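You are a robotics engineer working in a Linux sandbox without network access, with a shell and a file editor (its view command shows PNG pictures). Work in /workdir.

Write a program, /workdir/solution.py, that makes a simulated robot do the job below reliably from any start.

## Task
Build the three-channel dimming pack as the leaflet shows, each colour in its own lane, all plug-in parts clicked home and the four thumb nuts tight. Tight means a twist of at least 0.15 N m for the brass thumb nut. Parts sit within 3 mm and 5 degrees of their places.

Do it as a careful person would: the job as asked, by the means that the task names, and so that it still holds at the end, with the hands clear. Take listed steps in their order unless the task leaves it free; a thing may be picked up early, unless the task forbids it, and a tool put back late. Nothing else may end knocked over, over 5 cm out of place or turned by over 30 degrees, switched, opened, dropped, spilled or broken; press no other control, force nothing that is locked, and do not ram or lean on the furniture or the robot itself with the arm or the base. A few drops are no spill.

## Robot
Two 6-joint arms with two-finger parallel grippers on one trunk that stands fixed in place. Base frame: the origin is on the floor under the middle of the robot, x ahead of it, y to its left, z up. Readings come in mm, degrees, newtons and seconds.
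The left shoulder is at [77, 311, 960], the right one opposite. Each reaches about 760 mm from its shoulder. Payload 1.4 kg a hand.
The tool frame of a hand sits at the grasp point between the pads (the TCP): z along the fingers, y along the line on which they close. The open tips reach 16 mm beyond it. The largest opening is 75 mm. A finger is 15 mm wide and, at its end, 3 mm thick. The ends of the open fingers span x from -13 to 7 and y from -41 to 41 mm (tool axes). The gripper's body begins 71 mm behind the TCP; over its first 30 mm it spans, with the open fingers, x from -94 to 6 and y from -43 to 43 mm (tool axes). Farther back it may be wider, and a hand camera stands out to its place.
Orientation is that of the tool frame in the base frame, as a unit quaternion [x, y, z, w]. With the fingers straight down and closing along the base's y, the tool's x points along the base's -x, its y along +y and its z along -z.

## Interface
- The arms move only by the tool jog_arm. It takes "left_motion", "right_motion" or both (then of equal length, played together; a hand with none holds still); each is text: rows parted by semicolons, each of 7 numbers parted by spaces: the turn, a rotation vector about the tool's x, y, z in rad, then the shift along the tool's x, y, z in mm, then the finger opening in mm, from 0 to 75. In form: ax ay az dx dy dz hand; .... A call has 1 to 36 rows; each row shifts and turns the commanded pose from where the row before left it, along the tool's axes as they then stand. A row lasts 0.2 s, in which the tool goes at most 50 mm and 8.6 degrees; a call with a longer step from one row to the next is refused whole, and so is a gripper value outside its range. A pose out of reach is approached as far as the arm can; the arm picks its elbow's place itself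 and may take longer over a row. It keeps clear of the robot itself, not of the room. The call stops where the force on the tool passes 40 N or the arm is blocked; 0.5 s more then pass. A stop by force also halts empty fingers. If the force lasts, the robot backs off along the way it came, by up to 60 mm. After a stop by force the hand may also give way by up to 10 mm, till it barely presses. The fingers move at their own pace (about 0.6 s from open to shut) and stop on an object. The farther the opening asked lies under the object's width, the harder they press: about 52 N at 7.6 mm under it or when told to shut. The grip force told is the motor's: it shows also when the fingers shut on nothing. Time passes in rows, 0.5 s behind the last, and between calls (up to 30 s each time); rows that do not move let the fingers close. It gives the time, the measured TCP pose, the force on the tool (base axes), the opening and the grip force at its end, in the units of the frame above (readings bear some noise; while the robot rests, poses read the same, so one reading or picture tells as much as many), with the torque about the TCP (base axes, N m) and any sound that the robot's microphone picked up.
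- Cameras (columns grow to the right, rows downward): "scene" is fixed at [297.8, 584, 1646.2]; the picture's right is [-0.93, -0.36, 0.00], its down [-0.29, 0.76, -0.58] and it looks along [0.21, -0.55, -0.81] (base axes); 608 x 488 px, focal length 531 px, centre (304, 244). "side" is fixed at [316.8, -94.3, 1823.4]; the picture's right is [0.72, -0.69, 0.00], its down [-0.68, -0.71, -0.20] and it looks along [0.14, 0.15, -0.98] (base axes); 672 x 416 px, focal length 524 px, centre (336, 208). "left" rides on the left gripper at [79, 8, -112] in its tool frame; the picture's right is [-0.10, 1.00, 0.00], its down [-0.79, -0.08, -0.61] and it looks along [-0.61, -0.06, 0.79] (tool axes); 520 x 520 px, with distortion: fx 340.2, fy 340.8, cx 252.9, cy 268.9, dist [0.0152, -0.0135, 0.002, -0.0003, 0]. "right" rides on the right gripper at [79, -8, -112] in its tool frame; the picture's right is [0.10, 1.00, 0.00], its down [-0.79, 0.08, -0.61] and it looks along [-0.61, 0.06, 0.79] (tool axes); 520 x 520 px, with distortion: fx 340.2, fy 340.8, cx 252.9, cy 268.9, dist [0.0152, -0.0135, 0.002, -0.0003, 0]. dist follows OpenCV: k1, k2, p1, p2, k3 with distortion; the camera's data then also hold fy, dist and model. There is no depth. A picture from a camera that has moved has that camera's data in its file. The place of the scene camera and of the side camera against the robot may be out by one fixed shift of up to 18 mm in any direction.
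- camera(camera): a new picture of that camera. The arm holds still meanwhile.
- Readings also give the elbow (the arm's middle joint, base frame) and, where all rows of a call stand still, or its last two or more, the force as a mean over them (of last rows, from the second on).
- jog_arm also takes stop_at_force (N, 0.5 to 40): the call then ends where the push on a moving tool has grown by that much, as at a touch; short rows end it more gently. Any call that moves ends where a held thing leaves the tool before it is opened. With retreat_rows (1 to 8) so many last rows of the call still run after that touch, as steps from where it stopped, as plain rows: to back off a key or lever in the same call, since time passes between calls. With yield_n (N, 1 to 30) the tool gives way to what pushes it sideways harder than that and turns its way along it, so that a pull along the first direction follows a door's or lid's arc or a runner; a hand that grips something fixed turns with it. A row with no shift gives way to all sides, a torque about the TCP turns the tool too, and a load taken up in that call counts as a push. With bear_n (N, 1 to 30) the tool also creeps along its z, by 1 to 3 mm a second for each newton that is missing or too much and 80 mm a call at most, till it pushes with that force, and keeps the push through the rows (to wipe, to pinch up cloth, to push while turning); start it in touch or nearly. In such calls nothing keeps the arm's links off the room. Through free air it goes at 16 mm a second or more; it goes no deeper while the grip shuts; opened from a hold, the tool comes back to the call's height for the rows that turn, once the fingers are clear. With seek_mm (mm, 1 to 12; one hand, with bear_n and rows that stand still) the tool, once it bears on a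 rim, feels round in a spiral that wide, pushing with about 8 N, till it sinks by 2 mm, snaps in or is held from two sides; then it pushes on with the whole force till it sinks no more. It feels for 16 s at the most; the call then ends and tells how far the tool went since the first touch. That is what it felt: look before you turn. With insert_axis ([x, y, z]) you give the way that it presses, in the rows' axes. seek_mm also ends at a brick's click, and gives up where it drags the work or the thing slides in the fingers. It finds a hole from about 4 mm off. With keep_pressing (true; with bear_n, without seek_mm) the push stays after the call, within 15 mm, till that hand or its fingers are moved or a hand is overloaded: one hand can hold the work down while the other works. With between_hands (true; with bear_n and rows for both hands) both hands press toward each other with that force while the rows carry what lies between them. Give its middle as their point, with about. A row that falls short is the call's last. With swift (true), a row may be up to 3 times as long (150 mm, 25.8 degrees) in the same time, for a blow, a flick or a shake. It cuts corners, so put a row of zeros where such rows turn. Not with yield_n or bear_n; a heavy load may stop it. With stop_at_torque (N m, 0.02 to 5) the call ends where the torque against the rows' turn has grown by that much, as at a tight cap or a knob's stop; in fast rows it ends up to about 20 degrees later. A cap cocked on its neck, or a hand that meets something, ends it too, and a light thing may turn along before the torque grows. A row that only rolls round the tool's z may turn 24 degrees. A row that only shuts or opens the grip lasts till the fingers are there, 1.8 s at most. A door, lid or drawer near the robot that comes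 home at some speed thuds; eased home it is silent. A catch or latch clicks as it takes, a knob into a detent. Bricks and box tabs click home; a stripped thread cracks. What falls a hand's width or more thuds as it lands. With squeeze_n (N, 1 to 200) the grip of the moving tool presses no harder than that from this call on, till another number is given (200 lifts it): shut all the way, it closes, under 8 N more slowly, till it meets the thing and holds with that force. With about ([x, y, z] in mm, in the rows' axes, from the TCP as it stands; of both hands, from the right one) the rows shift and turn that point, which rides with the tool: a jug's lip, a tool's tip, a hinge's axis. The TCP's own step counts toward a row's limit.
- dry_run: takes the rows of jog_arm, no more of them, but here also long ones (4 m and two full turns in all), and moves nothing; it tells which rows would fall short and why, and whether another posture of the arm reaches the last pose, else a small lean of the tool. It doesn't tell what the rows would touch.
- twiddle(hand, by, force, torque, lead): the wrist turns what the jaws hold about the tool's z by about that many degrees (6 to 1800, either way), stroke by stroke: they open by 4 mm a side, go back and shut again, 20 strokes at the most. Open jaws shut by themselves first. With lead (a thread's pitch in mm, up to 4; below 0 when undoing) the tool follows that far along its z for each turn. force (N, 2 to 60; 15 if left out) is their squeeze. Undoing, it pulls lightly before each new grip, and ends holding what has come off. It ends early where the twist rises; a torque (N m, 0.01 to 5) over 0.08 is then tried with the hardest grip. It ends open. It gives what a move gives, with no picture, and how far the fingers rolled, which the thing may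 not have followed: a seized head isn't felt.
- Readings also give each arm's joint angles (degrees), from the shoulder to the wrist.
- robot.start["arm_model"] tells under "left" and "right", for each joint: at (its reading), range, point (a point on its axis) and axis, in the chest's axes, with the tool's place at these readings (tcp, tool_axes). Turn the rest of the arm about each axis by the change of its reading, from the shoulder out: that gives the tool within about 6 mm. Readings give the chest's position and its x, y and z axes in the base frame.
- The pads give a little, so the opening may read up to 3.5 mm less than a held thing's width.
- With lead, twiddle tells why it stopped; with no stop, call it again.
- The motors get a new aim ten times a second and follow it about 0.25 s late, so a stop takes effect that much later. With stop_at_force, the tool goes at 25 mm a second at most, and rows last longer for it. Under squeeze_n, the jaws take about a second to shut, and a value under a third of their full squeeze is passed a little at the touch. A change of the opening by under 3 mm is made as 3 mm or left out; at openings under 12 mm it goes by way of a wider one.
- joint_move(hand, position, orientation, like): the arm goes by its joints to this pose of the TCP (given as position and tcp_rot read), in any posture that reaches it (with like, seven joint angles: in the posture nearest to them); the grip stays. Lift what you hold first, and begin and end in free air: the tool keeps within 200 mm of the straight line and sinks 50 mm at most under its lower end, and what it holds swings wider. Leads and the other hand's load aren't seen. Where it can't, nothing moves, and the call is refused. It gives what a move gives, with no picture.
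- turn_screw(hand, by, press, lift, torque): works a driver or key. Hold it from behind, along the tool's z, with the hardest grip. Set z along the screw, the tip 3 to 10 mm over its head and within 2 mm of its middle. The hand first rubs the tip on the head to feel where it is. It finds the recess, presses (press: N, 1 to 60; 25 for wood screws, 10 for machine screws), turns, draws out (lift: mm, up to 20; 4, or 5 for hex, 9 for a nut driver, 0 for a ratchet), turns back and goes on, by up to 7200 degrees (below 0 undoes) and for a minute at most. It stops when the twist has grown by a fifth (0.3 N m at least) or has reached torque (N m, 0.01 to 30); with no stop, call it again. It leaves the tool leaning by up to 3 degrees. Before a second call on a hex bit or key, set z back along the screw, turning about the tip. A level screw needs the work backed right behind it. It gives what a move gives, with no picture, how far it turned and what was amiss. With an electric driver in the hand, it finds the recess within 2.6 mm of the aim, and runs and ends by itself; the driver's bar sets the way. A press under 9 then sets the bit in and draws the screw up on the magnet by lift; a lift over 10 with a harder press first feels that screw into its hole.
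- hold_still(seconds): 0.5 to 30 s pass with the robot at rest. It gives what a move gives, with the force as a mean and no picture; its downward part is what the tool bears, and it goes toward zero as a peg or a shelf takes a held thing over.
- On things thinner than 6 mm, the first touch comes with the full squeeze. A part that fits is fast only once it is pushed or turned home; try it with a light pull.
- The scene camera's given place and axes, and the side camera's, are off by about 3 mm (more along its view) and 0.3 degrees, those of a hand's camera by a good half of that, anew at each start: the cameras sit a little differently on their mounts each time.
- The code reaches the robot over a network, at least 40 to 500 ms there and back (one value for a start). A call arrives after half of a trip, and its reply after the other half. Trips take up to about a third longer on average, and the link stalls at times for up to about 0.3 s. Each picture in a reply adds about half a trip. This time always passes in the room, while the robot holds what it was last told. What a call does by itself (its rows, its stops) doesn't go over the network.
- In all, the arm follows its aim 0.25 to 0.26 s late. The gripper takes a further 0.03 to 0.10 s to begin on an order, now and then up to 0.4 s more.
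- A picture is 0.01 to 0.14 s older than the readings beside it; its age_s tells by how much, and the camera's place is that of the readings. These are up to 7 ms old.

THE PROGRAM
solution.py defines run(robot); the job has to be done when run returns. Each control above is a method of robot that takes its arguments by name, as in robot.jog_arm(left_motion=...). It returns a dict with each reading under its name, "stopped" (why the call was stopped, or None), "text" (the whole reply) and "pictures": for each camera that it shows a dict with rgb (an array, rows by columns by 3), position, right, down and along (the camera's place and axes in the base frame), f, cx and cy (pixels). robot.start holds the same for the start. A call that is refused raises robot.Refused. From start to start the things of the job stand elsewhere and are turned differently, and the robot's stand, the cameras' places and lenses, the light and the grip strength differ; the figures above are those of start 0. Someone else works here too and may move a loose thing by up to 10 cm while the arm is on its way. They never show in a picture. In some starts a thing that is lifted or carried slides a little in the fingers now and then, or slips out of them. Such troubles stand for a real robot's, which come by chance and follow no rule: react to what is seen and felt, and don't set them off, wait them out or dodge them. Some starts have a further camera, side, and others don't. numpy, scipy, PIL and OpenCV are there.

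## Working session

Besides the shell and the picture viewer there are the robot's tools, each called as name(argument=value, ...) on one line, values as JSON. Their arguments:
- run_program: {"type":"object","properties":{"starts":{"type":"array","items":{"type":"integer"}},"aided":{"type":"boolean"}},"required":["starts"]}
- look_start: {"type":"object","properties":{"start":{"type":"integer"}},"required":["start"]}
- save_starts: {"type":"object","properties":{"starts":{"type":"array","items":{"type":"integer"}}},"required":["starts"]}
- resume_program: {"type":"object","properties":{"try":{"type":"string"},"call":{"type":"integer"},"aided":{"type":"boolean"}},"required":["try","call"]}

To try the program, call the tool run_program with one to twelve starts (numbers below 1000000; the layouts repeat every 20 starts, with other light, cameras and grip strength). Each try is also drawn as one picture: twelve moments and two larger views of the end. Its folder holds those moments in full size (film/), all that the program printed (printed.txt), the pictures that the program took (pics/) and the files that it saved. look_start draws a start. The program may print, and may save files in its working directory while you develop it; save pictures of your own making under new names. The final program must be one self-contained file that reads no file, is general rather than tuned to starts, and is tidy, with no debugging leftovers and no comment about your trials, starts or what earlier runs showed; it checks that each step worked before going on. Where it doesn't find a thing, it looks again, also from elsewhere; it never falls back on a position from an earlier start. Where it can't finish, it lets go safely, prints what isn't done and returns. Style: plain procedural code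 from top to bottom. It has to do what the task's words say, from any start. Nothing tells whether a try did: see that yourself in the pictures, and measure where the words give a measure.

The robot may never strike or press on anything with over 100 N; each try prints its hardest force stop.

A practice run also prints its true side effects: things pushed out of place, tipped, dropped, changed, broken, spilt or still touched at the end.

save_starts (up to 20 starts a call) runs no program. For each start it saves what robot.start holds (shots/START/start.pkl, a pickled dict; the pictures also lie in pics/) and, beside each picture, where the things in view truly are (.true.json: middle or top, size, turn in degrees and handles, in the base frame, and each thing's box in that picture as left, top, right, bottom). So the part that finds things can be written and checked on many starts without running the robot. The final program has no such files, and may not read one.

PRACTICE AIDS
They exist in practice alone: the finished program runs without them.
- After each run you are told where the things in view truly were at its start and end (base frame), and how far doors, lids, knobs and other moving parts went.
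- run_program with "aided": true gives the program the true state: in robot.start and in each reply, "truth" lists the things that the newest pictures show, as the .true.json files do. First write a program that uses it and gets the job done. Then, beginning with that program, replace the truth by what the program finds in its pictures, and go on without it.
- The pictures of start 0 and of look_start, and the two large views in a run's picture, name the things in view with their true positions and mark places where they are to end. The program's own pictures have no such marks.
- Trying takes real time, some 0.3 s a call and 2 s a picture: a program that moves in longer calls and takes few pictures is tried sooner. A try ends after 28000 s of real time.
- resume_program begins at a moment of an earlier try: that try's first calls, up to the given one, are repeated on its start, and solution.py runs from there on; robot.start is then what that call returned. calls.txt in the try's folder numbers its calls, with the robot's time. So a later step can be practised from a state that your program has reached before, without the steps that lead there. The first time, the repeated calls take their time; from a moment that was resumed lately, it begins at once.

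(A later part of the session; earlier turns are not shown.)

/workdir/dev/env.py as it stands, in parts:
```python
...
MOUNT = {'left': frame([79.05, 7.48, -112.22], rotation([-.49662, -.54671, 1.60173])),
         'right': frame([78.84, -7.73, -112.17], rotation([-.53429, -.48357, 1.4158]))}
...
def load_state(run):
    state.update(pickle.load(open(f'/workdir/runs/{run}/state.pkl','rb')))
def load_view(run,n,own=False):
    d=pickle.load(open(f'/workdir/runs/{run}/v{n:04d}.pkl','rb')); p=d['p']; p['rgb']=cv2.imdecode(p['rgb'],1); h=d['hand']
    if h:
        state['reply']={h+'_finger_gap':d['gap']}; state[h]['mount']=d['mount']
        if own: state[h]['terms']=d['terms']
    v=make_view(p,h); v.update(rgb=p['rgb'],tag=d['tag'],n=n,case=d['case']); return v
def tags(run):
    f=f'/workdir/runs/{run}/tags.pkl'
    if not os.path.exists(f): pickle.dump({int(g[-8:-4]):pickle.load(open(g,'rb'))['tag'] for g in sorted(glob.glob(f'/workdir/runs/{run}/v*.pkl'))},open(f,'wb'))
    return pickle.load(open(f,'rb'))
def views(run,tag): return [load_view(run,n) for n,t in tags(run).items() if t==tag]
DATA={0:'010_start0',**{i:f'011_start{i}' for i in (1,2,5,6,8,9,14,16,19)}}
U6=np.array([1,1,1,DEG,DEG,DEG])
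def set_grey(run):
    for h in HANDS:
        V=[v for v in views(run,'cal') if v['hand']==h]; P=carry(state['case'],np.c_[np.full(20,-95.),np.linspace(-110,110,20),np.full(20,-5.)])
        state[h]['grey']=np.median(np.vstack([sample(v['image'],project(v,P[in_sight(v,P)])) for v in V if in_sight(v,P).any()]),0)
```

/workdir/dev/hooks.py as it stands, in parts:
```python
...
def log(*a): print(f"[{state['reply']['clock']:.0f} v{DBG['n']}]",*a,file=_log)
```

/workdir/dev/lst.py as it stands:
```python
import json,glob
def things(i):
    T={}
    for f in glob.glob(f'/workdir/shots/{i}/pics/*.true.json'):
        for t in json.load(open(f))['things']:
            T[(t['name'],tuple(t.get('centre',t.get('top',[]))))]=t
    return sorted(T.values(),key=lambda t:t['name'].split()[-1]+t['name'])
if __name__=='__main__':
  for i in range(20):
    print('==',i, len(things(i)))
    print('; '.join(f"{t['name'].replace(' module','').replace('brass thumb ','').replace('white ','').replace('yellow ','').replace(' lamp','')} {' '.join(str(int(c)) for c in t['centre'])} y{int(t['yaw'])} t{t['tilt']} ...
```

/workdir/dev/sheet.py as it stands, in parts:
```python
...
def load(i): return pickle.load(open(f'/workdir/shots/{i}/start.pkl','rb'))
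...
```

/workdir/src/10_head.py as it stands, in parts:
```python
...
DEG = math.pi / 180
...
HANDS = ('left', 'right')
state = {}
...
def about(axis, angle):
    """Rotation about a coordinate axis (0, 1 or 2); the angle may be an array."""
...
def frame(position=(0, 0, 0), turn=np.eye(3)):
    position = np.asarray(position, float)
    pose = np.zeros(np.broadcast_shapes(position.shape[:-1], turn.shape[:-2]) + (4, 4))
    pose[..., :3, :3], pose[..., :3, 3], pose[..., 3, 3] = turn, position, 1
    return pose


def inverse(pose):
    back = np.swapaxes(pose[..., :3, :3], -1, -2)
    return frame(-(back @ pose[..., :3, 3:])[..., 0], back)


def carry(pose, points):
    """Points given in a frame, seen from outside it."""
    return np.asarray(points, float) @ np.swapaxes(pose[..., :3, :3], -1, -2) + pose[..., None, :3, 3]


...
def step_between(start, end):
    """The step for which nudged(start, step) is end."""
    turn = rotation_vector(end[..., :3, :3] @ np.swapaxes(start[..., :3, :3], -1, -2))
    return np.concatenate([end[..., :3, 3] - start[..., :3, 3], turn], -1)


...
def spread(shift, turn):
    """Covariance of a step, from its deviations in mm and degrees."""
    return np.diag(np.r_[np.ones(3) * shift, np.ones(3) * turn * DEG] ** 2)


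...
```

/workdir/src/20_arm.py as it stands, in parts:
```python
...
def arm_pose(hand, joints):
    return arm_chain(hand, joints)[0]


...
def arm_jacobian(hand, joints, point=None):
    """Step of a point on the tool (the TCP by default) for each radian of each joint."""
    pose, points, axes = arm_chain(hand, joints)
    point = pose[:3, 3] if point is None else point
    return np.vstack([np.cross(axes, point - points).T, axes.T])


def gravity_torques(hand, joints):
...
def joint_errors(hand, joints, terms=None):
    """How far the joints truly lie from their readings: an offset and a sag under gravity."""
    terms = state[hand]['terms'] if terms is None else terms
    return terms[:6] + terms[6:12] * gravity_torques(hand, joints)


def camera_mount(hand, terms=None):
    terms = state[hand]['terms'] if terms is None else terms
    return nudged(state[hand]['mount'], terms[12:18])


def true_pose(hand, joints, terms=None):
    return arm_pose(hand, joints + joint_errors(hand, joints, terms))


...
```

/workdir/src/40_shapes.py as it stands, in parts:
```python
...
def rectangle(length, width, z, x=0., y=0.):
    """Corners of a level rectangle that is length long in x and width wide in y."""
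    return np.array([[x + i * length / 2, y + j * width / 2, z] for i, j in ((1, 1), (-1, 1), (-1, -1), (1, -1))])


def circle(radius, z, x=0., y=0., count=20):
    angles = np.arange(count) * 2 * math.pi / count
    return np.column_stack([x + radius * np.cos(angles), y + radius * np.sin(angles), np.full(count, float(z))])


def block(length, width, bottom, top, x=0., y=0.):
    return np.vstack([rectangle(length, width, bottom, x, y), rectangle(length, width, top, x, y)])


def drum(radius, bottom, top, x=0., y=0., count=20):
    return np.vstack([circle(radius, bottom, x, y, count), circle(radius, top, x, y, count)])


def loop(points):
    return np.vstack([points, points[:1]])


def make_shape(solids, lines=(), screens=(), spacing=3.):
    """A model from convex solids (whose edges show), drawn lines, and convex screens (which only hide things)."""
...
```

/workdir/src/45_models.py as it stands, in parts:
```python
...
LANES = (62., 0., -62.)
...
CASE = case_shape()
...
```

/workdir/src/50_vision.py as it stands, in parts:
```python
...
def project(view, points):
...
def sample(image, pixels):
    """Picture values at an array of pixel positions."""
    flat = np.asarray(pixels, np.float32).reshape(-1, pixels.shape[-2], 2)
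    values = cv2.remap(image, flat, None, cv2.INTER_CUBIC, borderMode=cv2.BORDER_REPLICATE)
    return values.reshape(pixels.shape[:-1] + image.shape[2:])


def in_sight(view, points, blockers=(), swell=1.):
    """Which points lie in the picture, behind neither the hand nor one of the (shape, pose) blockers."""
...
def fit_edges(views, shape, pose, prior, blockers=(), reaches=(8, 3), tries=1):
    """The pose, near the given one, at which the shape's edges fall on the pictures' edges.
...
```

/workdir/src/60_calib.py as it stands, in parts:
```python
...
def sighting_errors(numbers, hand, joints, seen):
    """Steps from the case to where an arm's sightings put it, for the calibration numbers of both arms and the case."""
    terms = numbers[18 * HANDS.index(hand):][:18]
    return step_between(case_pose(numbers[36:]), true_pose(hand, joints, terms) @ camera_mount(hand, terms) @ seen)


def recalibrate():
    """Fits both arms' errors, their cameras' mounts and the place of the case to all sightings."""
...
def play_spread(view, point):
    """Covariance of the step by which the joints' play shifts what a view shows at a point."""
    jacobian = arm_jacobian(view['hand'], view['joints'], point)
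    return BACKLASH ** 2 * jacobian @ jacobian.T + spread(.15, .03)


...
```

View /workdir/tmp/a.png

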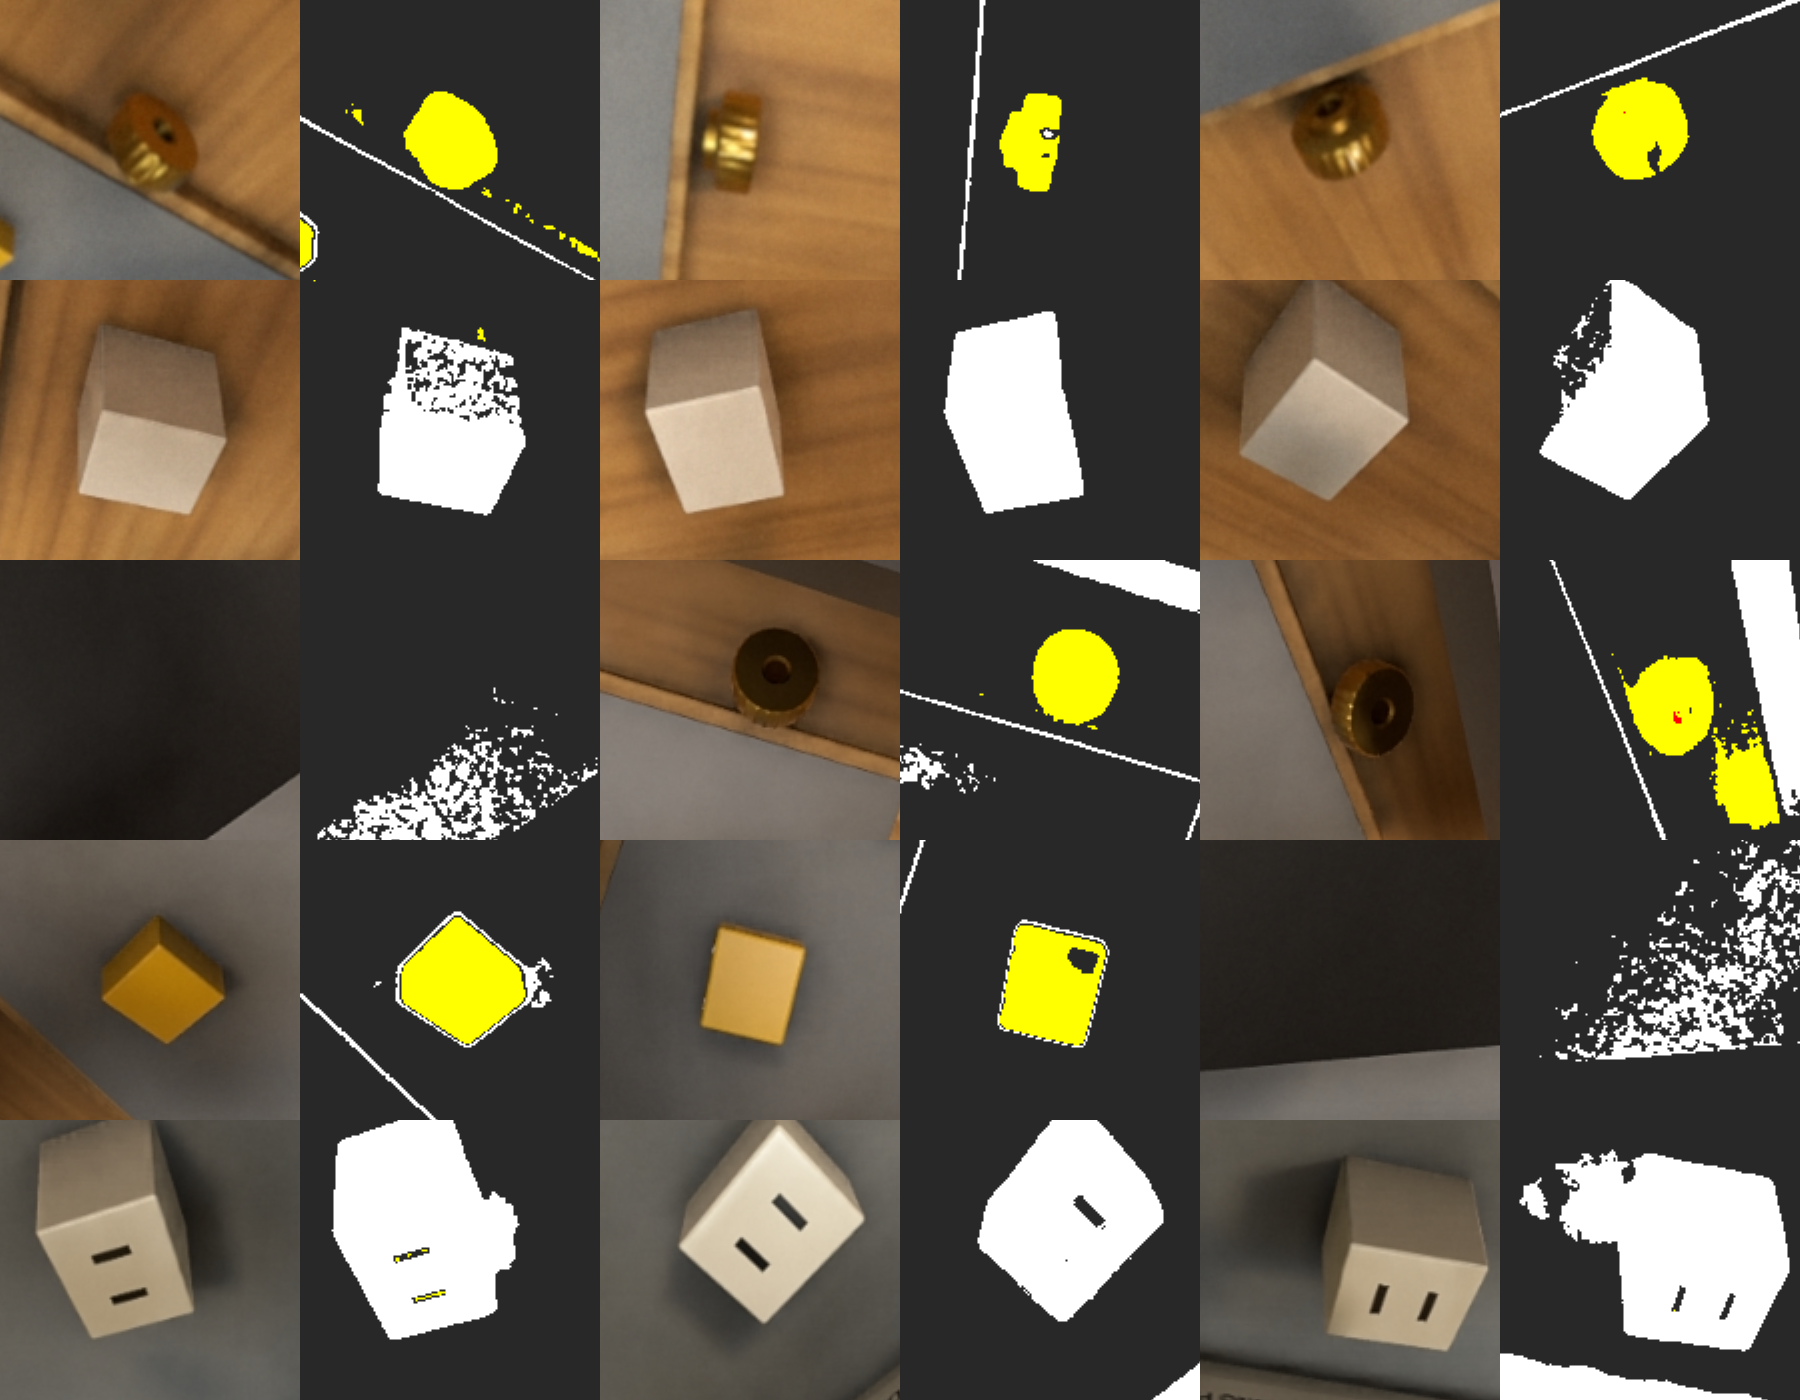

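```bash
cd /workdir/dev; grep -h case-mat ../runs/01[01]*/log.txt; cat >> env.py <<'E'
def recal(run,hands=HANDS):
    """Redo the calibration from the stored views with the present priors."""
    f=f'/workdir/runs/{run}/state2.pkl'
    if os.path.exists(f): state.update(pickle.load(open(f,'rb'))); return
    load_state(run); S={h:[] for h in HANDS}
    for v in views(run,'cal')+views(run,'near'):
        if not v['hand']: continue
        r=fit_edges([v],CASE,state['case'],spread(4,1),(),(12,5,3),30)
        if r['match']>.55 and r['count']>300:
            c=np.linalg.inv(r['information']+np.linalg.inv(spread(30,10)))+play_spread(v,r['pose'][:3,3])
            S[v['hand']].append((v['joints'],inverse(v['camera'])@r['pose'],np.linalg.inv(np.linalg.cholesky(c))))
    for h in HANDS: state[h]['sightings']=S[h]
    for k in range(3): recalibrate()
    set_grey(run); pickle.dump({k:v for k,v in state.items() if k not in('robot','reply') and not isinstance(k,tuple)},open(f,'wb'))
E
cat > tmat.py <<'E'
from tune import *
def build(x0,x1,y0,y1,z): return make_shape([block(x1-x0,y1-y0,-16,z,(x0+x1)/2,(y0+y1)/2)],spacing=6.)
par=dict(x0=-200,x1=115,y0=-390,y1=370,z=-5); S=build(**par)
for i in (0,2,5,6,8,9,14,16):
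    recal(DATA[i]); T=things(i); c=np.array(T[15]['centre']); V=views(DATA[i],'survey'); E={0:[],1:[],2:[],3:[]}
    # mat edges: strongest grey->wood transition along normals on the top level
    for v in V:
        for side,(p0,n) in enumerate((([-200,0],[-1,0]),([115,0],[1,0]),([0,-390],[0,-1]),([0,370],[0,1]))):
            n=np.array(n); t=np.abs(n[::-1]); L=np.linspace(-350,350,30) if side<2 else np.linspace(-180,90,14); o=np.arange(-18,18,.25)
            P=carry(state['case'],np.concatenate([p0+L[:,None,None]*t+o[:,None]*n,np.full((len(L),len(o),1),-5.)],-1).reshape(-1,3)).reshape(len(L),-1,3)
            ok=in_sight(v,P[:,0])&in_sight(v,P[:,-1])
            if not ok.any(): continue
            c3=sample(v['image'],project(v,P[ok]))/state[v['hand']]['grey']; b=np.log((c3[...,2]+.02)/(c3[...,0]+.02))
            good=(np.abs(b[:,:8]).max(1)<.15)&(b[:,-8:].max(1)<-.6)
            E[side]+=[(l,(np.dot(p0,n)+o[np.argmax(x<-.4)])) for l,x in zip(L[ok][good],b[good])]
    out=[]
    for s in E:
        e=np.array(E[s]); k=np.polyfit(e[:,0],e[:,1],1) if len(e)>5 else [0,0]; out.append(f'{k[1]:.1f} ({k[0]/DEG:.1f}deg sd {np.std(e[:,1]-np.polyval(k,e[:,0])) if len(e) else 0:.1f})')
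    print(i,state['numbers'][36:]/[1,1,1,DEG],'plate-case',c[:2]-state['case'][:2,3],out)
E
python3 tmat.py
```

```text
[74 v23] case-mat [13.72  3.06]
[68 v23] case-mat [ 0.87 11.09]
[77 v24] case-mat [-0.25 12.85]
[71 v23] case-mat [-1.8  26.36]
[62 v23] case-mat [ 2.29 13.72]
[61 v23] case-mat [-7.09  2.89]
[67 v23] case-mat [2.81 5.32]
[94 v23] case-mat [  7.12 -13.08]
[60 v23] case-mat [0.27 8.56]
[76 v23] case-mat [-4.55  2.6 ]
0 [598.08   2.59   4.12  -0.49] plate-case [  27.92 -255.59] ['200.8 (-0.1deg sd 2.3)', '106.4 (0.1deg sd 3.1)', '384.4 (1.2deg sd 5.0)', '368.7 (0.2deg sd 4.1)']
2 [ 540.63 -147.5     5.72   -0.92] plate-case [  35.37 -255.5 ] ['201.2 (-0.0deg sd 2.3)', '106.4 (-0.1deg sd 4.4)', '386.5 (1.9deg sd 3.3)', '368.6 (0.6deg sd 4.5)']
5 [449.42 -95.36   4.77  -0.79] plate-case [  26.58 -257.64] ['199.1 (-0.3deg sd 3.7)', '106.7 (-0.0deg sd 3.2)', '386.7 (2.2deg sd 4.6)', '368.9 (0.7deg sd 4.2)']
6 [503.85 -64.11   4.53  -3.03] plate-case [  22.15 -238.89] ['201.1 (0.1deg sd 2.1)', '106.7 (0.0deg sd 3.2)', '386.7 (1.6deg sd 3.5)', '370.9 (0.9deg sd 4.6)']
8 [496.99 -90.62   5.48  -0.28] plate-case [  29.01 -262.38] ['199.9 (0.1deg sd 2.2)', '107.1 (0.0deg sd 3.0)', '384.9 (1.7deg sd 4.0)', '368.8 (0.9deg sd 4.7)']
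9 [441.98 -98.81   2.71  -1.26] plate-case [  34.02 -254.19] ['199.3 (0.0deg sd 2.2)', '107.0 (-0.0deg sd 2.6)', '388.5 (2.5deg sd 3.4)', '370.0 (0.4deg sd 5.1)']
14 [446.9  -87.06   4.41   0.76] plate-case [  29.1  -265.94] ['199.7 (0.1deg sd 2.6)', '107.2 (-0.1deg sd 2.1)', '386.6 (2.4deg sd 5.3)', '369.2 (0.5deg sd 5.0)']
16 [545.24  25.42   4.84   2.08] plate-case [  30.76 -278.42] ['201.1 (-0.2deg sd 3.2)', '107.4 (0.4deg sd 3.7)', '384.7 (0.6deg sd 3.6)', '370.2 (0.4deg sd 4.5)']
```

```bash
cd /workdir/dev; cat > t15.py <<'E'
from env import *
for i in (0,6,16):
    recal(DATA[i])
    for k in range(5): recalibrate()
    print(i,state['numbers'][36:]/[1,1,1,DEG],np.sqrt(np.diag(state['doubt']))[36:]/[1,1,1,DEG])
    for h in HANDS:
        t=state[h]['terms']; J,S,W=[np.array(c) for c in zip(*state[h]['sightings'])]; e=sighting_errors(state['numbers'],h,J,S)
        print(' ',h,t[:6]/DEG,t[6:12]/DEG,t[12:]/U6,len(J),'rms',np.sqrt((e**2).mean(0))/U6,'chi',np.sqrt(((W@e[...,None])**2).mean()))
        print('     sd',np.sqrt(np.diag(state['doubt']))[18*HANDS.index(h):][:18]/np.r_[np.full(12,DEG),U6])
E
python3 t15.py
```

```text
0 [598.08   2.59   4.12  -0.49] [0.41 0.69 1.14 0.1 ]
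  left [-0.28 -0.77  0.17 -0.4  -0.56  0.36] [ 0.    0.04  0.04  0.38  0.52 -0.  ] [ 1.89 -0.81  0.61 -0.27 -0.08  0.02] 20 rms [0.78 0.99 0.59 0.12 0.11 0.12] chi 0.621737727480975
     sd [0.07 0.28 0.26 0.16 0.08 0.21 0.01 0.02 0.04 0.13 0.14 0.01 0.54 0.48 0.64 0.08 0.07 0.19]
  right [ 0.12 -0.24 -0.24  1.19 -1.55  3.55] [ 0.    0.04  0.02  0.39  0.52 -0.  ] [ 1.39  0.85 -0.59 -0.22 -0.07 -0.04] 20 rms [0.6  0.66 0.48 0.08 0.07 0.11] chi 0.5308087088950889
     sd [0.07 0.27 0.26 0.16 0.07 0.21 0.01 0.02 0.04 0.12 0.14 0.01 0.41 0.47 0.59 0.07 0.06 0.2 ]
6 [503.85 -64.11   4.53  -3.03] [0.47 0.67 0.93 0.1 ]
  left [-2.83 -0.15 -0.84 -4.11  0.92 -0.71] [0.   0.05 0.01 0.34 0.46 0.  ] [ 0.85  0.26  0.33  0.06 -0.08 -0.  ] 20 rms [1.2  1.52 1.   0.15 0.13 0.18] chi 0.956679405839237
     sd [0.08 0.25 0.27 0.14 0.07 0.21 0.01 0.02 0.04 0.12 0.14 0.01 0.34 0.48 0.63 0.07 0.06 0.19]
  right [-2.38 -0.4  -0.05  2.09 -1.92  0.46] [-0.    0.05  0.03  0.28  0.52  0.  ] [-1.34  0.82  2.94 -0.17  0.13 -0.02] 20 rms [0.82 1.2  0.72 0.17 0.08 0.22] chi 0.8385762539198258
     sd [0.08 0.28 0.26 0.12 0.07 0.21 0.01 0.02 0.04 0.12 0.15 0.01 0.37 0.49 0.7  0.07 0.07 0.2 ]
16 [545.24  25.42   4.84   2.08] [0.48 0.73 1.08 0.11]
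  left [ 1.96  0.32 -0.75  4.44  0.49 -2.82] [ 0.    0.02  0.02  0.38  0.52 -0.  ] [-1.56  0.22  2.79 -0.16 -0.09  0.  ] 18 rms [0.8  1.44 0.75 0.1  0.11 0.12] chi 0.9244071214261798
     sd [0.08 0.28 0.28 0.15 0.07 0.21 0.01 0.02 0.04 0.12 0.15 0.01 0.45 0.49 0.78 0.08 0.07 0.19]
  right [ 1.78 -0.8   0.17 -1.89 -0.18  1.97] [ 0.    0.06  0.03  0.42  0.47 -0.  ] [ 1.19 -1.16 -1.37 -0.23 -0.13  0.02] 20 rms [0.78 1.05 1.14 0.16 0.1  0.23] chi 0.8645424824992002
     sd [0.08 0.28 0.25 0.15 0.07 0.21 0.01 0.02 0.04 0.12 0.14 0.01 0.42 0.48 0.65 0.08 0.07 0.2 ]
```

```bash
cd /workdir/dev; cat > t16.py <<'E'
from env import *
import pickle
def plate():
    lines=[];sol=[block(132,232,-3,0)]
    for y in LANES:
        lines+=[loop(circle(r,0,-35,y,32 if r>9 else 12)) for r in (20.2,16.65,4.3)]+[loop(rectangle(30,36,0,37,y))]; sol+=[drum(5,0,6.7,1,y)]
    return make_shape(sol,lines,spacing=4.)
PL=plate(); OUT=make_shape([block(27.8,33.86,0,32.1)],[loop(rectangle(8.9,2.3,32.1,0,y)) for y in(-6.3,6.3)],spacing=2.)
D={}
for i in (0,2,5,6,8,9,14,16):
    load_state(DATA[i]); T=things(i); print(i,'stored',state['numbers'][36:]/[1,1,1,DEG],[round(state[h]['terms'][0]/DEG,1) for h in HANDS]); obs=[]
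    for k,t in enumerate(T):
        if 'plate' in t['name']: S=PL; P=frame([t['centre'][0],t['centre'][1],765.5]); pr=spread((12,12,3),(1,1,2))
        elif 'outlet' in t['name'] and t['tilt']==0: S=OUT; P=frame([t['centre'][0],t['centre'][1],751],about(2,(t['yaw']+90)*DEG)); pr=spread((9,9,3),(1,1,3))
        else: continue
        E=[]
        for v in views(DATA[i],f'part {k}'):
            r=fit_edges([v],S,P,pr,(),(40,12,5,3),200)
            if r['match']>.68: E.append(step_between(P,r['pose'])/U6); obs.append((v['hand'],v['joints'],inverse(v['camera'])@r['pose'],r['information'],k,P))
        if E: print('   ',t['name'],t['centre'],len(E),np.mean(E,0),np.std(E,0))
    D[i]=obs
pickle.dump(D,open('../tmp/obs.pkl','wb'))
E
python3 t16.py; python3 - <<'E'
import pickle
for i in (0,6,16):
    s=pickle.load(open(f'/workdir/shots/{i}/start.pkl','rb')); print(i,{k:v for k,v in s.items() if 'chest' in k}); print(s['arm_model']['left'] if i==6 else '')
E
```

```text
0 stored [598.95   2.42   2.74  -0.52] [np.float64(-0.2), np.float64(0.0)]
    white outlet module [659.0, 323.0, 767.0] 3 [ 2.42 -5.96 -1.02  0.18 -0.72 -0.93] [0.4  0.44 0.45 0.31 0.2  0.36]
    white outlet module [659.0, 253.0, 767.0] 3 [ 2.14 -6.48 -0.59 -0.12 -0.95 -1.25] [0.86 0.36 0.2  0.1  0.17 0.14]
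    white outlet module [659.0, 183.0, 767.0] 3 [ 2.15 -6.44 -0.28 -0.12 -0.97 -1.19] [0.55 0.11 0.69 0.29 0.14 0.25]
    black face plate [626.0, -253.0, 778.0] 7 [-2.85 -8.74  0.   -0.12  0.19 -0.5 ] [0.23 1.   0.39 0.09 0.11 0.09]
2 stored [ 542.16 -146.82    3.03   -0.76] [np.float64(0.3), np.float64(-1.0)]
    white outlet module [571.0, 175.0, 767.0] 3 [-5.54 -4.6  -2.    0.24  0.04 -0.58] [0.85 0.78 0.34 0.33 0.64 0.53]
    white outlet module [618.0, 33.0, 767.0] 3 [-6.22 -5.78 -1.81 -0.03 -0.16 -0.71] [0.56 0.79 1.02 0.2  0.29 0.24]
    white outlet module [551.0, 35.0, 767.0] 3 [-6.35 -5.96 -0.5  -0.19  0.   -0.84] [0.47 0.35 0.15 0.55 0.21 0.52]
    black face plate [576.0, -403.0, 778.0] 6 [-11.51 -10.31   0.13  -0.27   0.17  -0.86] [0.92 1.18 0.5  0.05 0.14 0.11]
5 stored [451.55 -95.08   1.79  -0.77] [np.float64(-0.5), np.float64(-1.2)]
    white outlet module [509.0, 223.0, 767.0] 3 [ 4.34 -2.66 -3.15  0.6  -0.34 -0.83] [0.34 0.27 0.57 0.49 0.14 0.36]
    white outlet module [509.0, 153.0, 767.0] 3 [ 3.89 -2.98 -3.24  0.28 -0.23 -1.12] [0.1  0.26 0.26 0.28 0.19 0.34]
    white outlet module [477.0, 90.0, 767.0] 3 [ 3.26 -4.05 -1.98  0.11 -0.51 -0.78] [0.53 0.24 1.04 0.38 0.19 0.19]
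    black face plate [476.0, -353.0, 778.0] 7 [-2.49 -7.63 -1.83 -0.44  0.27 -0.8 ] [0.36 1.12 0.51 0.06 0.19 0.22]
6 stored [506.   -64.16   1.7   -2.97] [np.float64(-2.7), np.float64(-2.5)]
    white outlet module [559.0, 273.0, 767.0] 1 [ 21.36 -21.64  -4.91   0.08  -0.39  -3.52] [0. 0. 0. 0. 0. 0.]
    white outlet module [559.0, 133.0, 767.0] 1 [ 13.22 -25.35  -7.28  -0.2    0.27  -2.93] [0. 0. 0. 0. 0. 0.]
    black face plate [526.0, -303.0, 778.0] 1 [ -7.93 -25.86  -2.11  -0.39   0.54  -2.65] [0. 0. 0. 0. 0. 0.]
8 stored [498.72 -91.17   2.86  -0.31] [np.float64(-0.0), np.float64(-0.9)]
    white outlet module [559.0, 223.0, 767.0] 3 [-0.6   3.16 -2.71  0.6  -0.31 -0.54] [0.47 0.64 0.61 0.22 0.12 0.44]
    white outlet module [559.0, 153.0, 767.0] 3 [-0.48  1.69 -2.72  0.48 -0.33 -0.73] [0.36 0.37 0.17 0.28 0.16 0.39]
    white outlet module [559.0, 83.0, 767.0] 3 [-0.27  1.61 -2.33  0.2  -0.31 -0.78] [0.42 0.38 0.31 0.17 0.31 0.13]
    black face plate [526.0, -353.0, 778.0] 7 [-2.57 -2.28 -0.16 -0.21  0.09 -0.35] [0.31 1.08 0.5  0.07 0.17 0.09]
9 stored [444.17 -98.43   0.12  -1.24] [np.float64(-1.4), np.float64(-1.6)]
    white outlet module [386.0, 64.0, 767.0] 3 [-2.19 -5.36 -4.37  0.16 -0.12 -1.34] [1.26 0.71 0.86 0.32 0.15 0.21]
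    white outlet module [508.0, 57.0, 767.0] 3 [-1.8  -7.51 -5.29  0.07 -0.06 -1.87] [0.08 0.49 0.33 0.27 0.2  0.26]
    black face plate [476.0, -353.0, 778.0] 7 [-10.03 -11.8   -3.88  -0.46   0.24  -1.2 ] [0.43 1.12 0.65 0.15 0.21 0.22]
14 stored [448.46 -87.44   1.82   0.72] [np.float64(0.6), np.float64(0.8)]
    white outlet module [470.0, 262.0, 767.0] 3 [-6.29  7.15 -2.88  0.39  0.1   0.57] [1.02 0.42 0.6  0.22 0.34 0.08]
    white outlet module [509.0, 153.0, 767.0] 3 [-4.22  6.1  -2.92  0.22 -0.33  0.36] [0.46 0.72 0.23 0.26 0.03 0.32]
    white outlet module [512.0, 73.0, 767.0] 3 [-2.71  5.02 -3.    0.21 -0.62  0.33] [0.66 0.96 0.26 0.06 0.2  0.64]
    black face plate [476.0, -353.0, 778.0] 7 [ 2.04  2.45 -1.34 -0.18  0.18  0.72] [0.33 1.04 0.3  0.04 0.18 0.15]
16 stored [547.05  25.22   2.86   2.07] [np.float64(2.1), np.float64(1.6)]
    white outlet module [420.0, 32.0, 767.0] 3 [-5.18 10.82 -1.37 -0.17 -0.16  1.99] [1.01 0.64 0.49 0.3  0.27 0.36]
    white outlet module [559.0, 163.0, 767.0] 2 [-6.7  17.78 -1.07 -0.18 -0.27  2.16] [0.59 0.79 0.55 0.11 0.26 0.01]
    black face plate [576.0, -253.0, 778.0] 7 [ 5.95 13.67 -2.35 -0.59  0.24  2.12] [0.45 0.9  0.8  0.12 0.06 0.19]
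0 {'chest position': [0.1, 0.2, 960.2], 'chest axes': [[1.0, 0.0004, 0.0], [-0.0004, 1.0, 0.0], [0.0, 0.0, 1.0]]}

6 {'chest position': [0.1, 0.0, 959.9], 'chest axes': [[1.0, 0.0004, 0.0], [-0.0004, 1.0, 0.0], [0.0, 0.0, 1.0]]}
{'at': [-30.43, 5.46, 0.0, 100.87, 73.03, 90.94, -30.09], 'range': [[-148.0, 173.0], [-88.0, 118.0], [0.0, 0.0], [2.0, 175.0], [-88.0, 88.0], [2.0, 178.0], [-118.0, 118.0]], 'point': [[60.0, 300.0, -40.9], [77.3, 310.1, 0.0], [77.3, 310.1, 0.0], [98.9, 322.8, 262.8], [316.2, 450.5, 251.5], [350.9, 470.9, 177.9], [316.9, 451.6, 142.2]], 'axis': [[0.0, 0.0, -1.0], [-0.5065, 0.8622, 0.0], [0.0, 0.0, 0.0], [-0.5065, 0.8622, 0.0], [-0.5065, 0.8622, 0.0], [0.8622, 0.5065, 0.0111], [-0.0013, -0.0197, 0.9998]], 'slides': [False, False, False, False, False, False, False], 'tcp': [273.1, 453.9, 11.2], 'tool_axes': [[-1.0, -0.0061, -0.0014], [-0.0061, 0.9998, 0.0197], [0.0013, 0.0197, -0.9998]]}
16 {'chest position': [0.0, -0.2, 960.2], 'chest axes': [[1.0, 0.0004, 0.0], [-0.0004, 1.0, 0.0], [0.0, 0.0, 1.0]]}
```

```bash
cd /workdir/dev; cat > t17.py <<'E'
from env import *
D=pickle.load(open('../tmp/obs.pkl','rb'))
SP=np.r_[np.array([.6,.6,.6,2.5,2,3,.01,.03,.04,.15,.15,.01])*DEG,np.full(3,1.8),np.full(3,.2*DEG),np.full(3,12.)]
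US=np.r_[USUAL_TERMS,np.zeros(3)]
def cam(h,J,t): 
    P=true_pose(h,J,t[:18])@camera_mount(h,t[:18]); P[...,:3,3]+=t[18:21]; return P
for i in D:
    recal(DATA[i]); S={h:[np.array(c) for c in zip(*state[h]['sightings'])] for h in HANDS}
    def errs(x,h):
        k=HANDS.index(h); t=US+x[21*k:21*k+21]*SP; J,seen,W=S[h]
        return step_between(frame([x[42]*100,x[43]*100,756],about(2,x[44]*DEG)),cam(h,J,t)@seen),W
    def f(x):
        return np.concatenate([x[:42],[x[44]/.3]]+[(W@e[...,None]).ravel() for e,W in (errs(x,h) for h in HANDS)])
    x=least_squares(f,np.r_[np.zeros(42),state['numbers'][36:38]/100,0],loss='soft_l1',f_scale=2.).x
    print(i,x[42:]*[100,100,1])
    for k,h in enumerate(HANDS):
        t=US+x[21*k:21*k+21]*SP; e,W=errs(x,h); E=np.array([step_between(P,cam(h,J,t)@seen)/U6 for hh,J,seen,I,n,P in D[i] if hh==h])
        print('  ',h[0],t[:6]/DEG,t[7:11]/DEG,t[12:18]/U6,t[18:],'chi %.2f'%np.sqrt(((W@e[...,None])**2).mean()),'| truth',E.mean(0)[:3],E.std(0)[:3])
E
python3 t17.py
```

```text
0 [597.93   5.9   -0.14]
   l [ 0.07 -0.94  0.12 -0.23 -0.56  0.37] [0.05 0.03 0.39 0.52] [ 1.41 -0.81  0.   -0.27 -0.07  0.02] [-1.76 -0.   -6.14] chi 0.61 | truth [ 0.25 -2.95 -3.93] [0.54 0.41 0.69]
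   r [ 0.47 -0.27 -0.25  1.22 -1.55  3.55] [0.04 0.02 0.39 0.52] [ 1.34  0.86 -0.67 -0.22 -0.07 -0.04] [ 1.76  0.   -4.43] chi 0.53 | truth [-1.52 -4.83 -3.59] [0.27 0.97 0.29]
2 [ 541.09 -141.65   -0.13]
   l [ 0.53 -0.81  0.74  0.35 -1.19  0.68] [0.04 0.05 0.48 0.54] [ 0.4   0.53  0.6   0.34 -0.19 -0.02] [-3.26  2.84 -4.91] chi 0.86 | truth [-7.75 -0.34 -5.39] [0.98 1.03 1.01]
   r [-0.03 -0.52 -0.22  3.14  0.1  -2.69] [0.04 0.03 0.36 0.52] [ 1.61  0.18 -1.13 -0.07  0.05  0.  ] [ 3.26 -2.84 -5.89] chi 0.70 | truth [-7.42 -3.84 -3.3 ] [1.13 1.22 0.47]
5 [450.88 -89.9    0.02]
   l [ 0.17 -0.64  0.25 -1.24  0.51 -0.76] [0.04 0.04 0.36 0.51] [-3.35 -0.36  2.12 -0.11 -0.    0.01] [-4.35 -0.34 -4.88] chi 0.77 | truth [ 0.29  1.86 -5.38] [0.39 0.7  0.85]
   r [-0.39 -0.65  0.05  0.42  0.98  1.21] [0.05 0.03 0.34 0.51] [-0.13 -0.2   0.49 -0.29 -0.    0.  ] [ 4.35  0.34 -5.7 ] chi 0.74 | truth [ 0.65 -0.87 -4.5 ] [0.42 1.09 0.39]
6 [507.   -42.57  -0.19]
   l [ 0.08 -0.08 -0.88 -4.13  0.91 -0.78] [0.04 0.01 0.34 0.47] [ 0.85  0.27  0.25  0.09 -0.08 -0.  ] [-14.83  -1.42  -4.34] chi 0.95 | truth [ 6.51  0.62 -8.48] [0.48 1.81 1.1 ]
   r [ 0.26 -0.62 -0.18  2.29 -1.91  0.64] [0.06 0.03 0.36 0.5 ] [-1.67  0.76  1.83 -0.24  0.13 -0.02] [14.83  1.42 -6.9 ] chi 0.82 | truth [ 5.8  -2.41 -4.31] [0. 0. 0.]
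8 [497.22 -87.99   0.05]
   l [ 0.16 -0.61 -0.2   0.88  0.86 -0.99] [0.05 0.03 0.46 0.49] [-0.26 -0.96  1.64  0.3  -0.13  0.03] [-1.7   0.4  -7.82] chi 0.85 | truth [-2.97  4.81 -6.08] [0.69 0.78 0.5 ]
   r [-0.36 -0.59 -0.04  0.64  1.11 -2.13] [0.05 0.03 0.4  0.52] [-1.9   1.64  1.43 -0.03 -0.02 -0.03] [ 1.7  -0.4  -5.07] chi 0.52 | truth [-1.65  1.84 -3.83] [0.25 0.98 0.37]
9 [445.94 -89.97   0.04]
   l [ 0.2  -0.86  0.93 -1.75  1.01 -2.77] [0.05 0.05 0.4  0.49] [-0.56 -1.04  1.58 -0.08 -0.07  0.04] [-7.63 -3.68 -2.95] chi 0.92 | truth [-4.27  1.48 -5.65] [0.62 0.75 0.6 ]
   r [-0.61 -0.52  0.25  2.09  1.31  5.05] [0.05 0.04 0.34 0.5 ] [ 1.11 -1.38 -0.31 -0.23 -0.11  0.02] [ 7.63  3.68 -5.03] chi 0.79 | truth [-3.98 -1.5  -4.82] [0.55 1.23 0.53]
14 [446.13 -91.75   0.02]
   l [-0.04 -0.7   0.01  1.87  0.63 -1.56] [0.04 0.03 0.39 0.49] [ 1.62 -0.51 -0.73 -0.11 -0.12  0.02] [ 3.76 -1.07 -7.  ] chi 0.67 | truth [-3.59  0.21 -5.47] [0.67 1.09 0.34]
   r [ 0.07 -0.98  0.6  -1.01 -0.39  2.13] [0.05 0.04 0.35 0.52] [ 0.12  0.03 -0.82 -0.11 -0.04 -0.01] [-3.76  1.07 -4.08] chi 0.54 | truth [-3.52 -1.49 -4.  ] [0.32 0.99 0.19]
16 [546.18   9.06   0.09]
   l [ 0.12  0.01 -0.91  4.75  0.47 -2.95] [0.03 0.02 0.43 0.5 ] [-2.16  0.32  1.23 -0.1  -0.06  0.  ] [10.55 -0.99 -8.68] chi 0.89 | truth [-2.93 -0.83 -4.52] [1.47 1.   0.51]
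   r [-0.25 -0.64  0.19 -2.01 -0.18  2.  ] [0.06 0.03 0.4  0.48] [ 1.39 -1.23 -0.94 -0.25 -0.14  0.02] [-10.55   0.99  -3.41] chi 0.86 | truth [-3.51 -3.03 -6.  ] [0.52 0.98 0.79]
```

```bash
cd /workdir/dev; cat > t18.py <<'E'
from env import *
f='../tmp/sight.pkl'
if not os.path.exists(f):
    A={}
    for i in (0,2,5,6,8,9,14,16):
        load_state(DATA[i]); prev={}; S={h:[] for h in HANDS}
        for n,t in tags(DATA[i]).items():
            v=load_view(DATA[i],n); h=v['hand']
            if not h: continue
            if h in prev and in_sight(v,state['case'][None,:3,3])[0]:
                r=fit_edges([v],CASE,state['case'],spread(4,1),(),(12,5,3),30)
                if r['match']>.55 and r['count']>400:
                    S[h].append((v['joints'],inverse(v['camera'])@r['pose'],r['information'],v['joints']-prev[h],t))
            prev[h]=v['joints']
        A[i]=S,state['numbers'][36:38].copy()
    pickle.dump(A,open(f,'wb'))
A=pickle.load(open(f,'rb'))
SP=np.r_[np.array([.6,.6,.6,2.5,2,3,.01,.03,.04,.15,.15,.01])*DEG,np.full(3,1.8),np.full(3,.2*DEG),np.full(3,12.),np.full(12,.2*DEG)]
US=np.r_[USUAL_TERMS,np.zeros(15)]
for use in ((0,0),(1,0),(0,1),(1,1)):
  print(use); R=[]; TT=[]
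  for i,(S,c) in A.items():
    for h in HANDS:
        state[h]['mount']=MOUNT[h]; J,seen,I,dJ,tg=[np.array(x) for x in zip(*S[h])]; g=gravity_torques(h,J); case=frame([*c,761])
        W=np.array([np.linalg.inv(np.linalg.cholesky(np.linalg.inv(a+np.linalg.inv(spread(30,10)))+(.08*DEG)**2*(lambda j:j@j.T)(arm_jacobian(h,q,case[:3,3]))+spread(.15,.03))) for a,q in zip(I,J)])
        def errs(x):
            t=US+x*SP; P=arm_pose(h,J+joint_errors(h,J,t)+use[0]*t[21:27]*np.tanh(dJ/(.3*DEG))+use[1]*t[27:33]*np.tanh(g/.05))@camera_mount(h,t); P[...,:3,3]+=t[18:21]
            return step_between(case,P@seen)
        x=least_squares(lambda x:np.r_[x,(W@errs(x)[...,None]).ravel()],np.zeros(33),loss='soft_l1',f_scale=2.).x; e=errs(x); t=US+x*SP
        R.append(np.r_[len(J),np.sqrt((e**2).mean(0))/U6]); TT.append(t)
        if use==(1,1): print('  ',i,h[0],len(J),t[21:27]/DEG,t[27:]/DEG,R[-1][1:])
  print(np.mean(R,0)); TT=np.array(TT); print(TT[:,:12].mean(0)/DEG,TT[:,:12].std(0)/DEG,TT[:,12:15].mean(0),TT[:,12:15].std(0),TT[:,20].mean())
E
python3 t18.py
```

```text
(0, 0)
[33.44  1.03  1.34  1.28  0.2   0.19  0.2 ]
[ 0.03 -0.83  0.06  0.54  0.15  0.15  0.    0.06  0.05  0.41  0.43  0.  ] [0.39 0.22 0.48 2.12 0.95 2.27 0.   0.01 0.01 0.04 0.09 0.  ] [0.06 0.25 0.58] [1.58 0.94 1.31] -0.18870315118226524
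(1, 0)
[33.44  0.86  1.01  1.24  0.19  0.19  0.18]
[ 0.02 -0.71 -0.05  0.56  0.15  0.14 -0.    0.06  0.04  0.4   0.44  0.  ] [0.38 0.24 0.47 2.11 0.94 2.26 0.   0.01 0.01 0.05 0.06 0.  ] [0.23 0.23 0.15] [1.57 0.94 1.37] -0.15291168758871942
(0, 1)
[33.44  0.99  1.34  1.29  0.2   0.19  0.19]
[ 0.02 -0.76  0.06  0.52  0.15  0.15  0.    0.06  0.04  0.39  0.42  0.  ] [0.39 0.2  0.44 2.08 0.94 2.27 0.   0.01 0.01 0.05 0.06 0.  ] [0.02 0.25 0.61] [1.57 0.94 1.31] -0.19322161040518276
(1, 1)
   0 l 35 [-0.15 -0.03 -0.02  0.01 -0.07 -0.1 ] [-0.   -0.08 -0.01 -0.    0.06  0.  ] [0.66 0.82 0.92 0.23 0.13 0.16]
   0 r 32 [-0.08 -0.04 -0.03 -0.01 -0.03 -0.04] [ 0.   -0.03 -0.02  0.01  0.05  0.  ] [0.66 0.96 0.78 0.16 0.14 0.19]
   2 l 38 [-0.11 -0.04 -0.02 -0.03 -0.07 -0.11] [-0.   -0.08  0.04  0.    0.02  0.  ] [1.   1.16 1.58 0.2  0.21 0.24]
   2 r 28 [-0.15 -0.01 -0.    0.01 -0.05 -0.03] [-0.   -0.06 -0.03  0.05  0.03  0.  ] [0.8  1.11 1.03 0.16 0.11 0.22]
   5 l 35 [-0.13 -0.04  0.03 -0.01 -0.07 -0.09] [ 0.   -0.07  0.01  0.01 -0.    0.  ] [0.7  0.7  1.53 0.2  0.19 0.21]
   5 r 29 [-0.12 -0.01  0.02  0.06 -0.03  0.04] [-0.   -0.06  0.    0.14  0.06  0.  ] [0.75 1.1  0.97 0.23 0.18 0.13]
   6 l 41 [-0.16 -0.01 -0.01 -0.   -0.07 -0.09] [ 0.   -0.03 -0.09 -0.07 -0.02  0.  ] [1.04 1.29 1.86 0.25 0.25 0.19]
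   6 r 31 [-0.13  0.02  0.06  0.08  0.01  0.03] [-0.   -0.07 -0.01  0.12  0.08  0.  ] [0.76 0.98 1.23 0.29 0.21 0.22]
   8 l 36 [-0.13 -0.03  0.08  0.04 -0.06 -0.11] [ 0.   -0.07 -0.03 -0.01  0.02  0.  ] [0.76 0.78 1.86 0.17 0.16 0.21]
   8 r 29 [-0.13 -0.03 -0.01 -0.    0.01 -0.01] [-0.   -0.05 -0.01  0.1   0.08  0.  ] [0.68 0.81 0.57 0.13 0.13 0.08]
   9 l 38 [-0.11  0.02  0.06  0.02 -0.09 -0.13] [ 0.   -0.08  0.07 -0.04 -0.08  0.  ] [1.09 1.57 2.01 0.27 0.31 0.17]
   9 r 28 [-0.14 -0.02  0.02 -0.   -0.01  0.04] [-0.   -0.06  0.03  0.1   0.05  0.  ] [0.65 0.8  1.04 0.23 0.19 0.14]
   14 l 41 [-0.13 -0.   -0.   -0.01  0.01 -0.07] [-0.   -0.06 -0.01  0.1   0.05  0.  ] [0.51 0.65 1.22 0.14 0.22 0.12]
   14 r 28 [-0.11 -0.03 -0.    0.03 -0.    0.  ] [ 0.   -0.08  0.05  0.11  0.07  0.  ] [0.5  0.56 0.47 0.13 0.12 0.08]
   16 l 38 [-0.17 -0.01 -0.03  0.03 -0.11 -0.08] [-0.   -0.03 -0.07  0.17 -0.1   0.  ] [1.25 0.89 1.38 0.12 0.24 0.13]
   16 r 28 [-0.12 -0.    0.06  0.05  0.04  0.03] [-0.   -0.08  0.02 -0.03  0.1   0.  ] [1.37 1.91 1.44 0.2  0.24 0.3 ]
[33.44  0.82  1.    1.24  0.19  0.19  0.17]
[ 0.01 -0.64 -0.04  0.53  0.15  0.15 -0.    0.06  0.04  0.39  0.43 -0.  ] [0.38 0.22 0.43 2.06 0.94 2.27 0.   0.01 0.01 0.05 0.05 0.  ] [0.24 0.22 0.23] [1.59 0.94 1.34] -0.06375843040685057
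```

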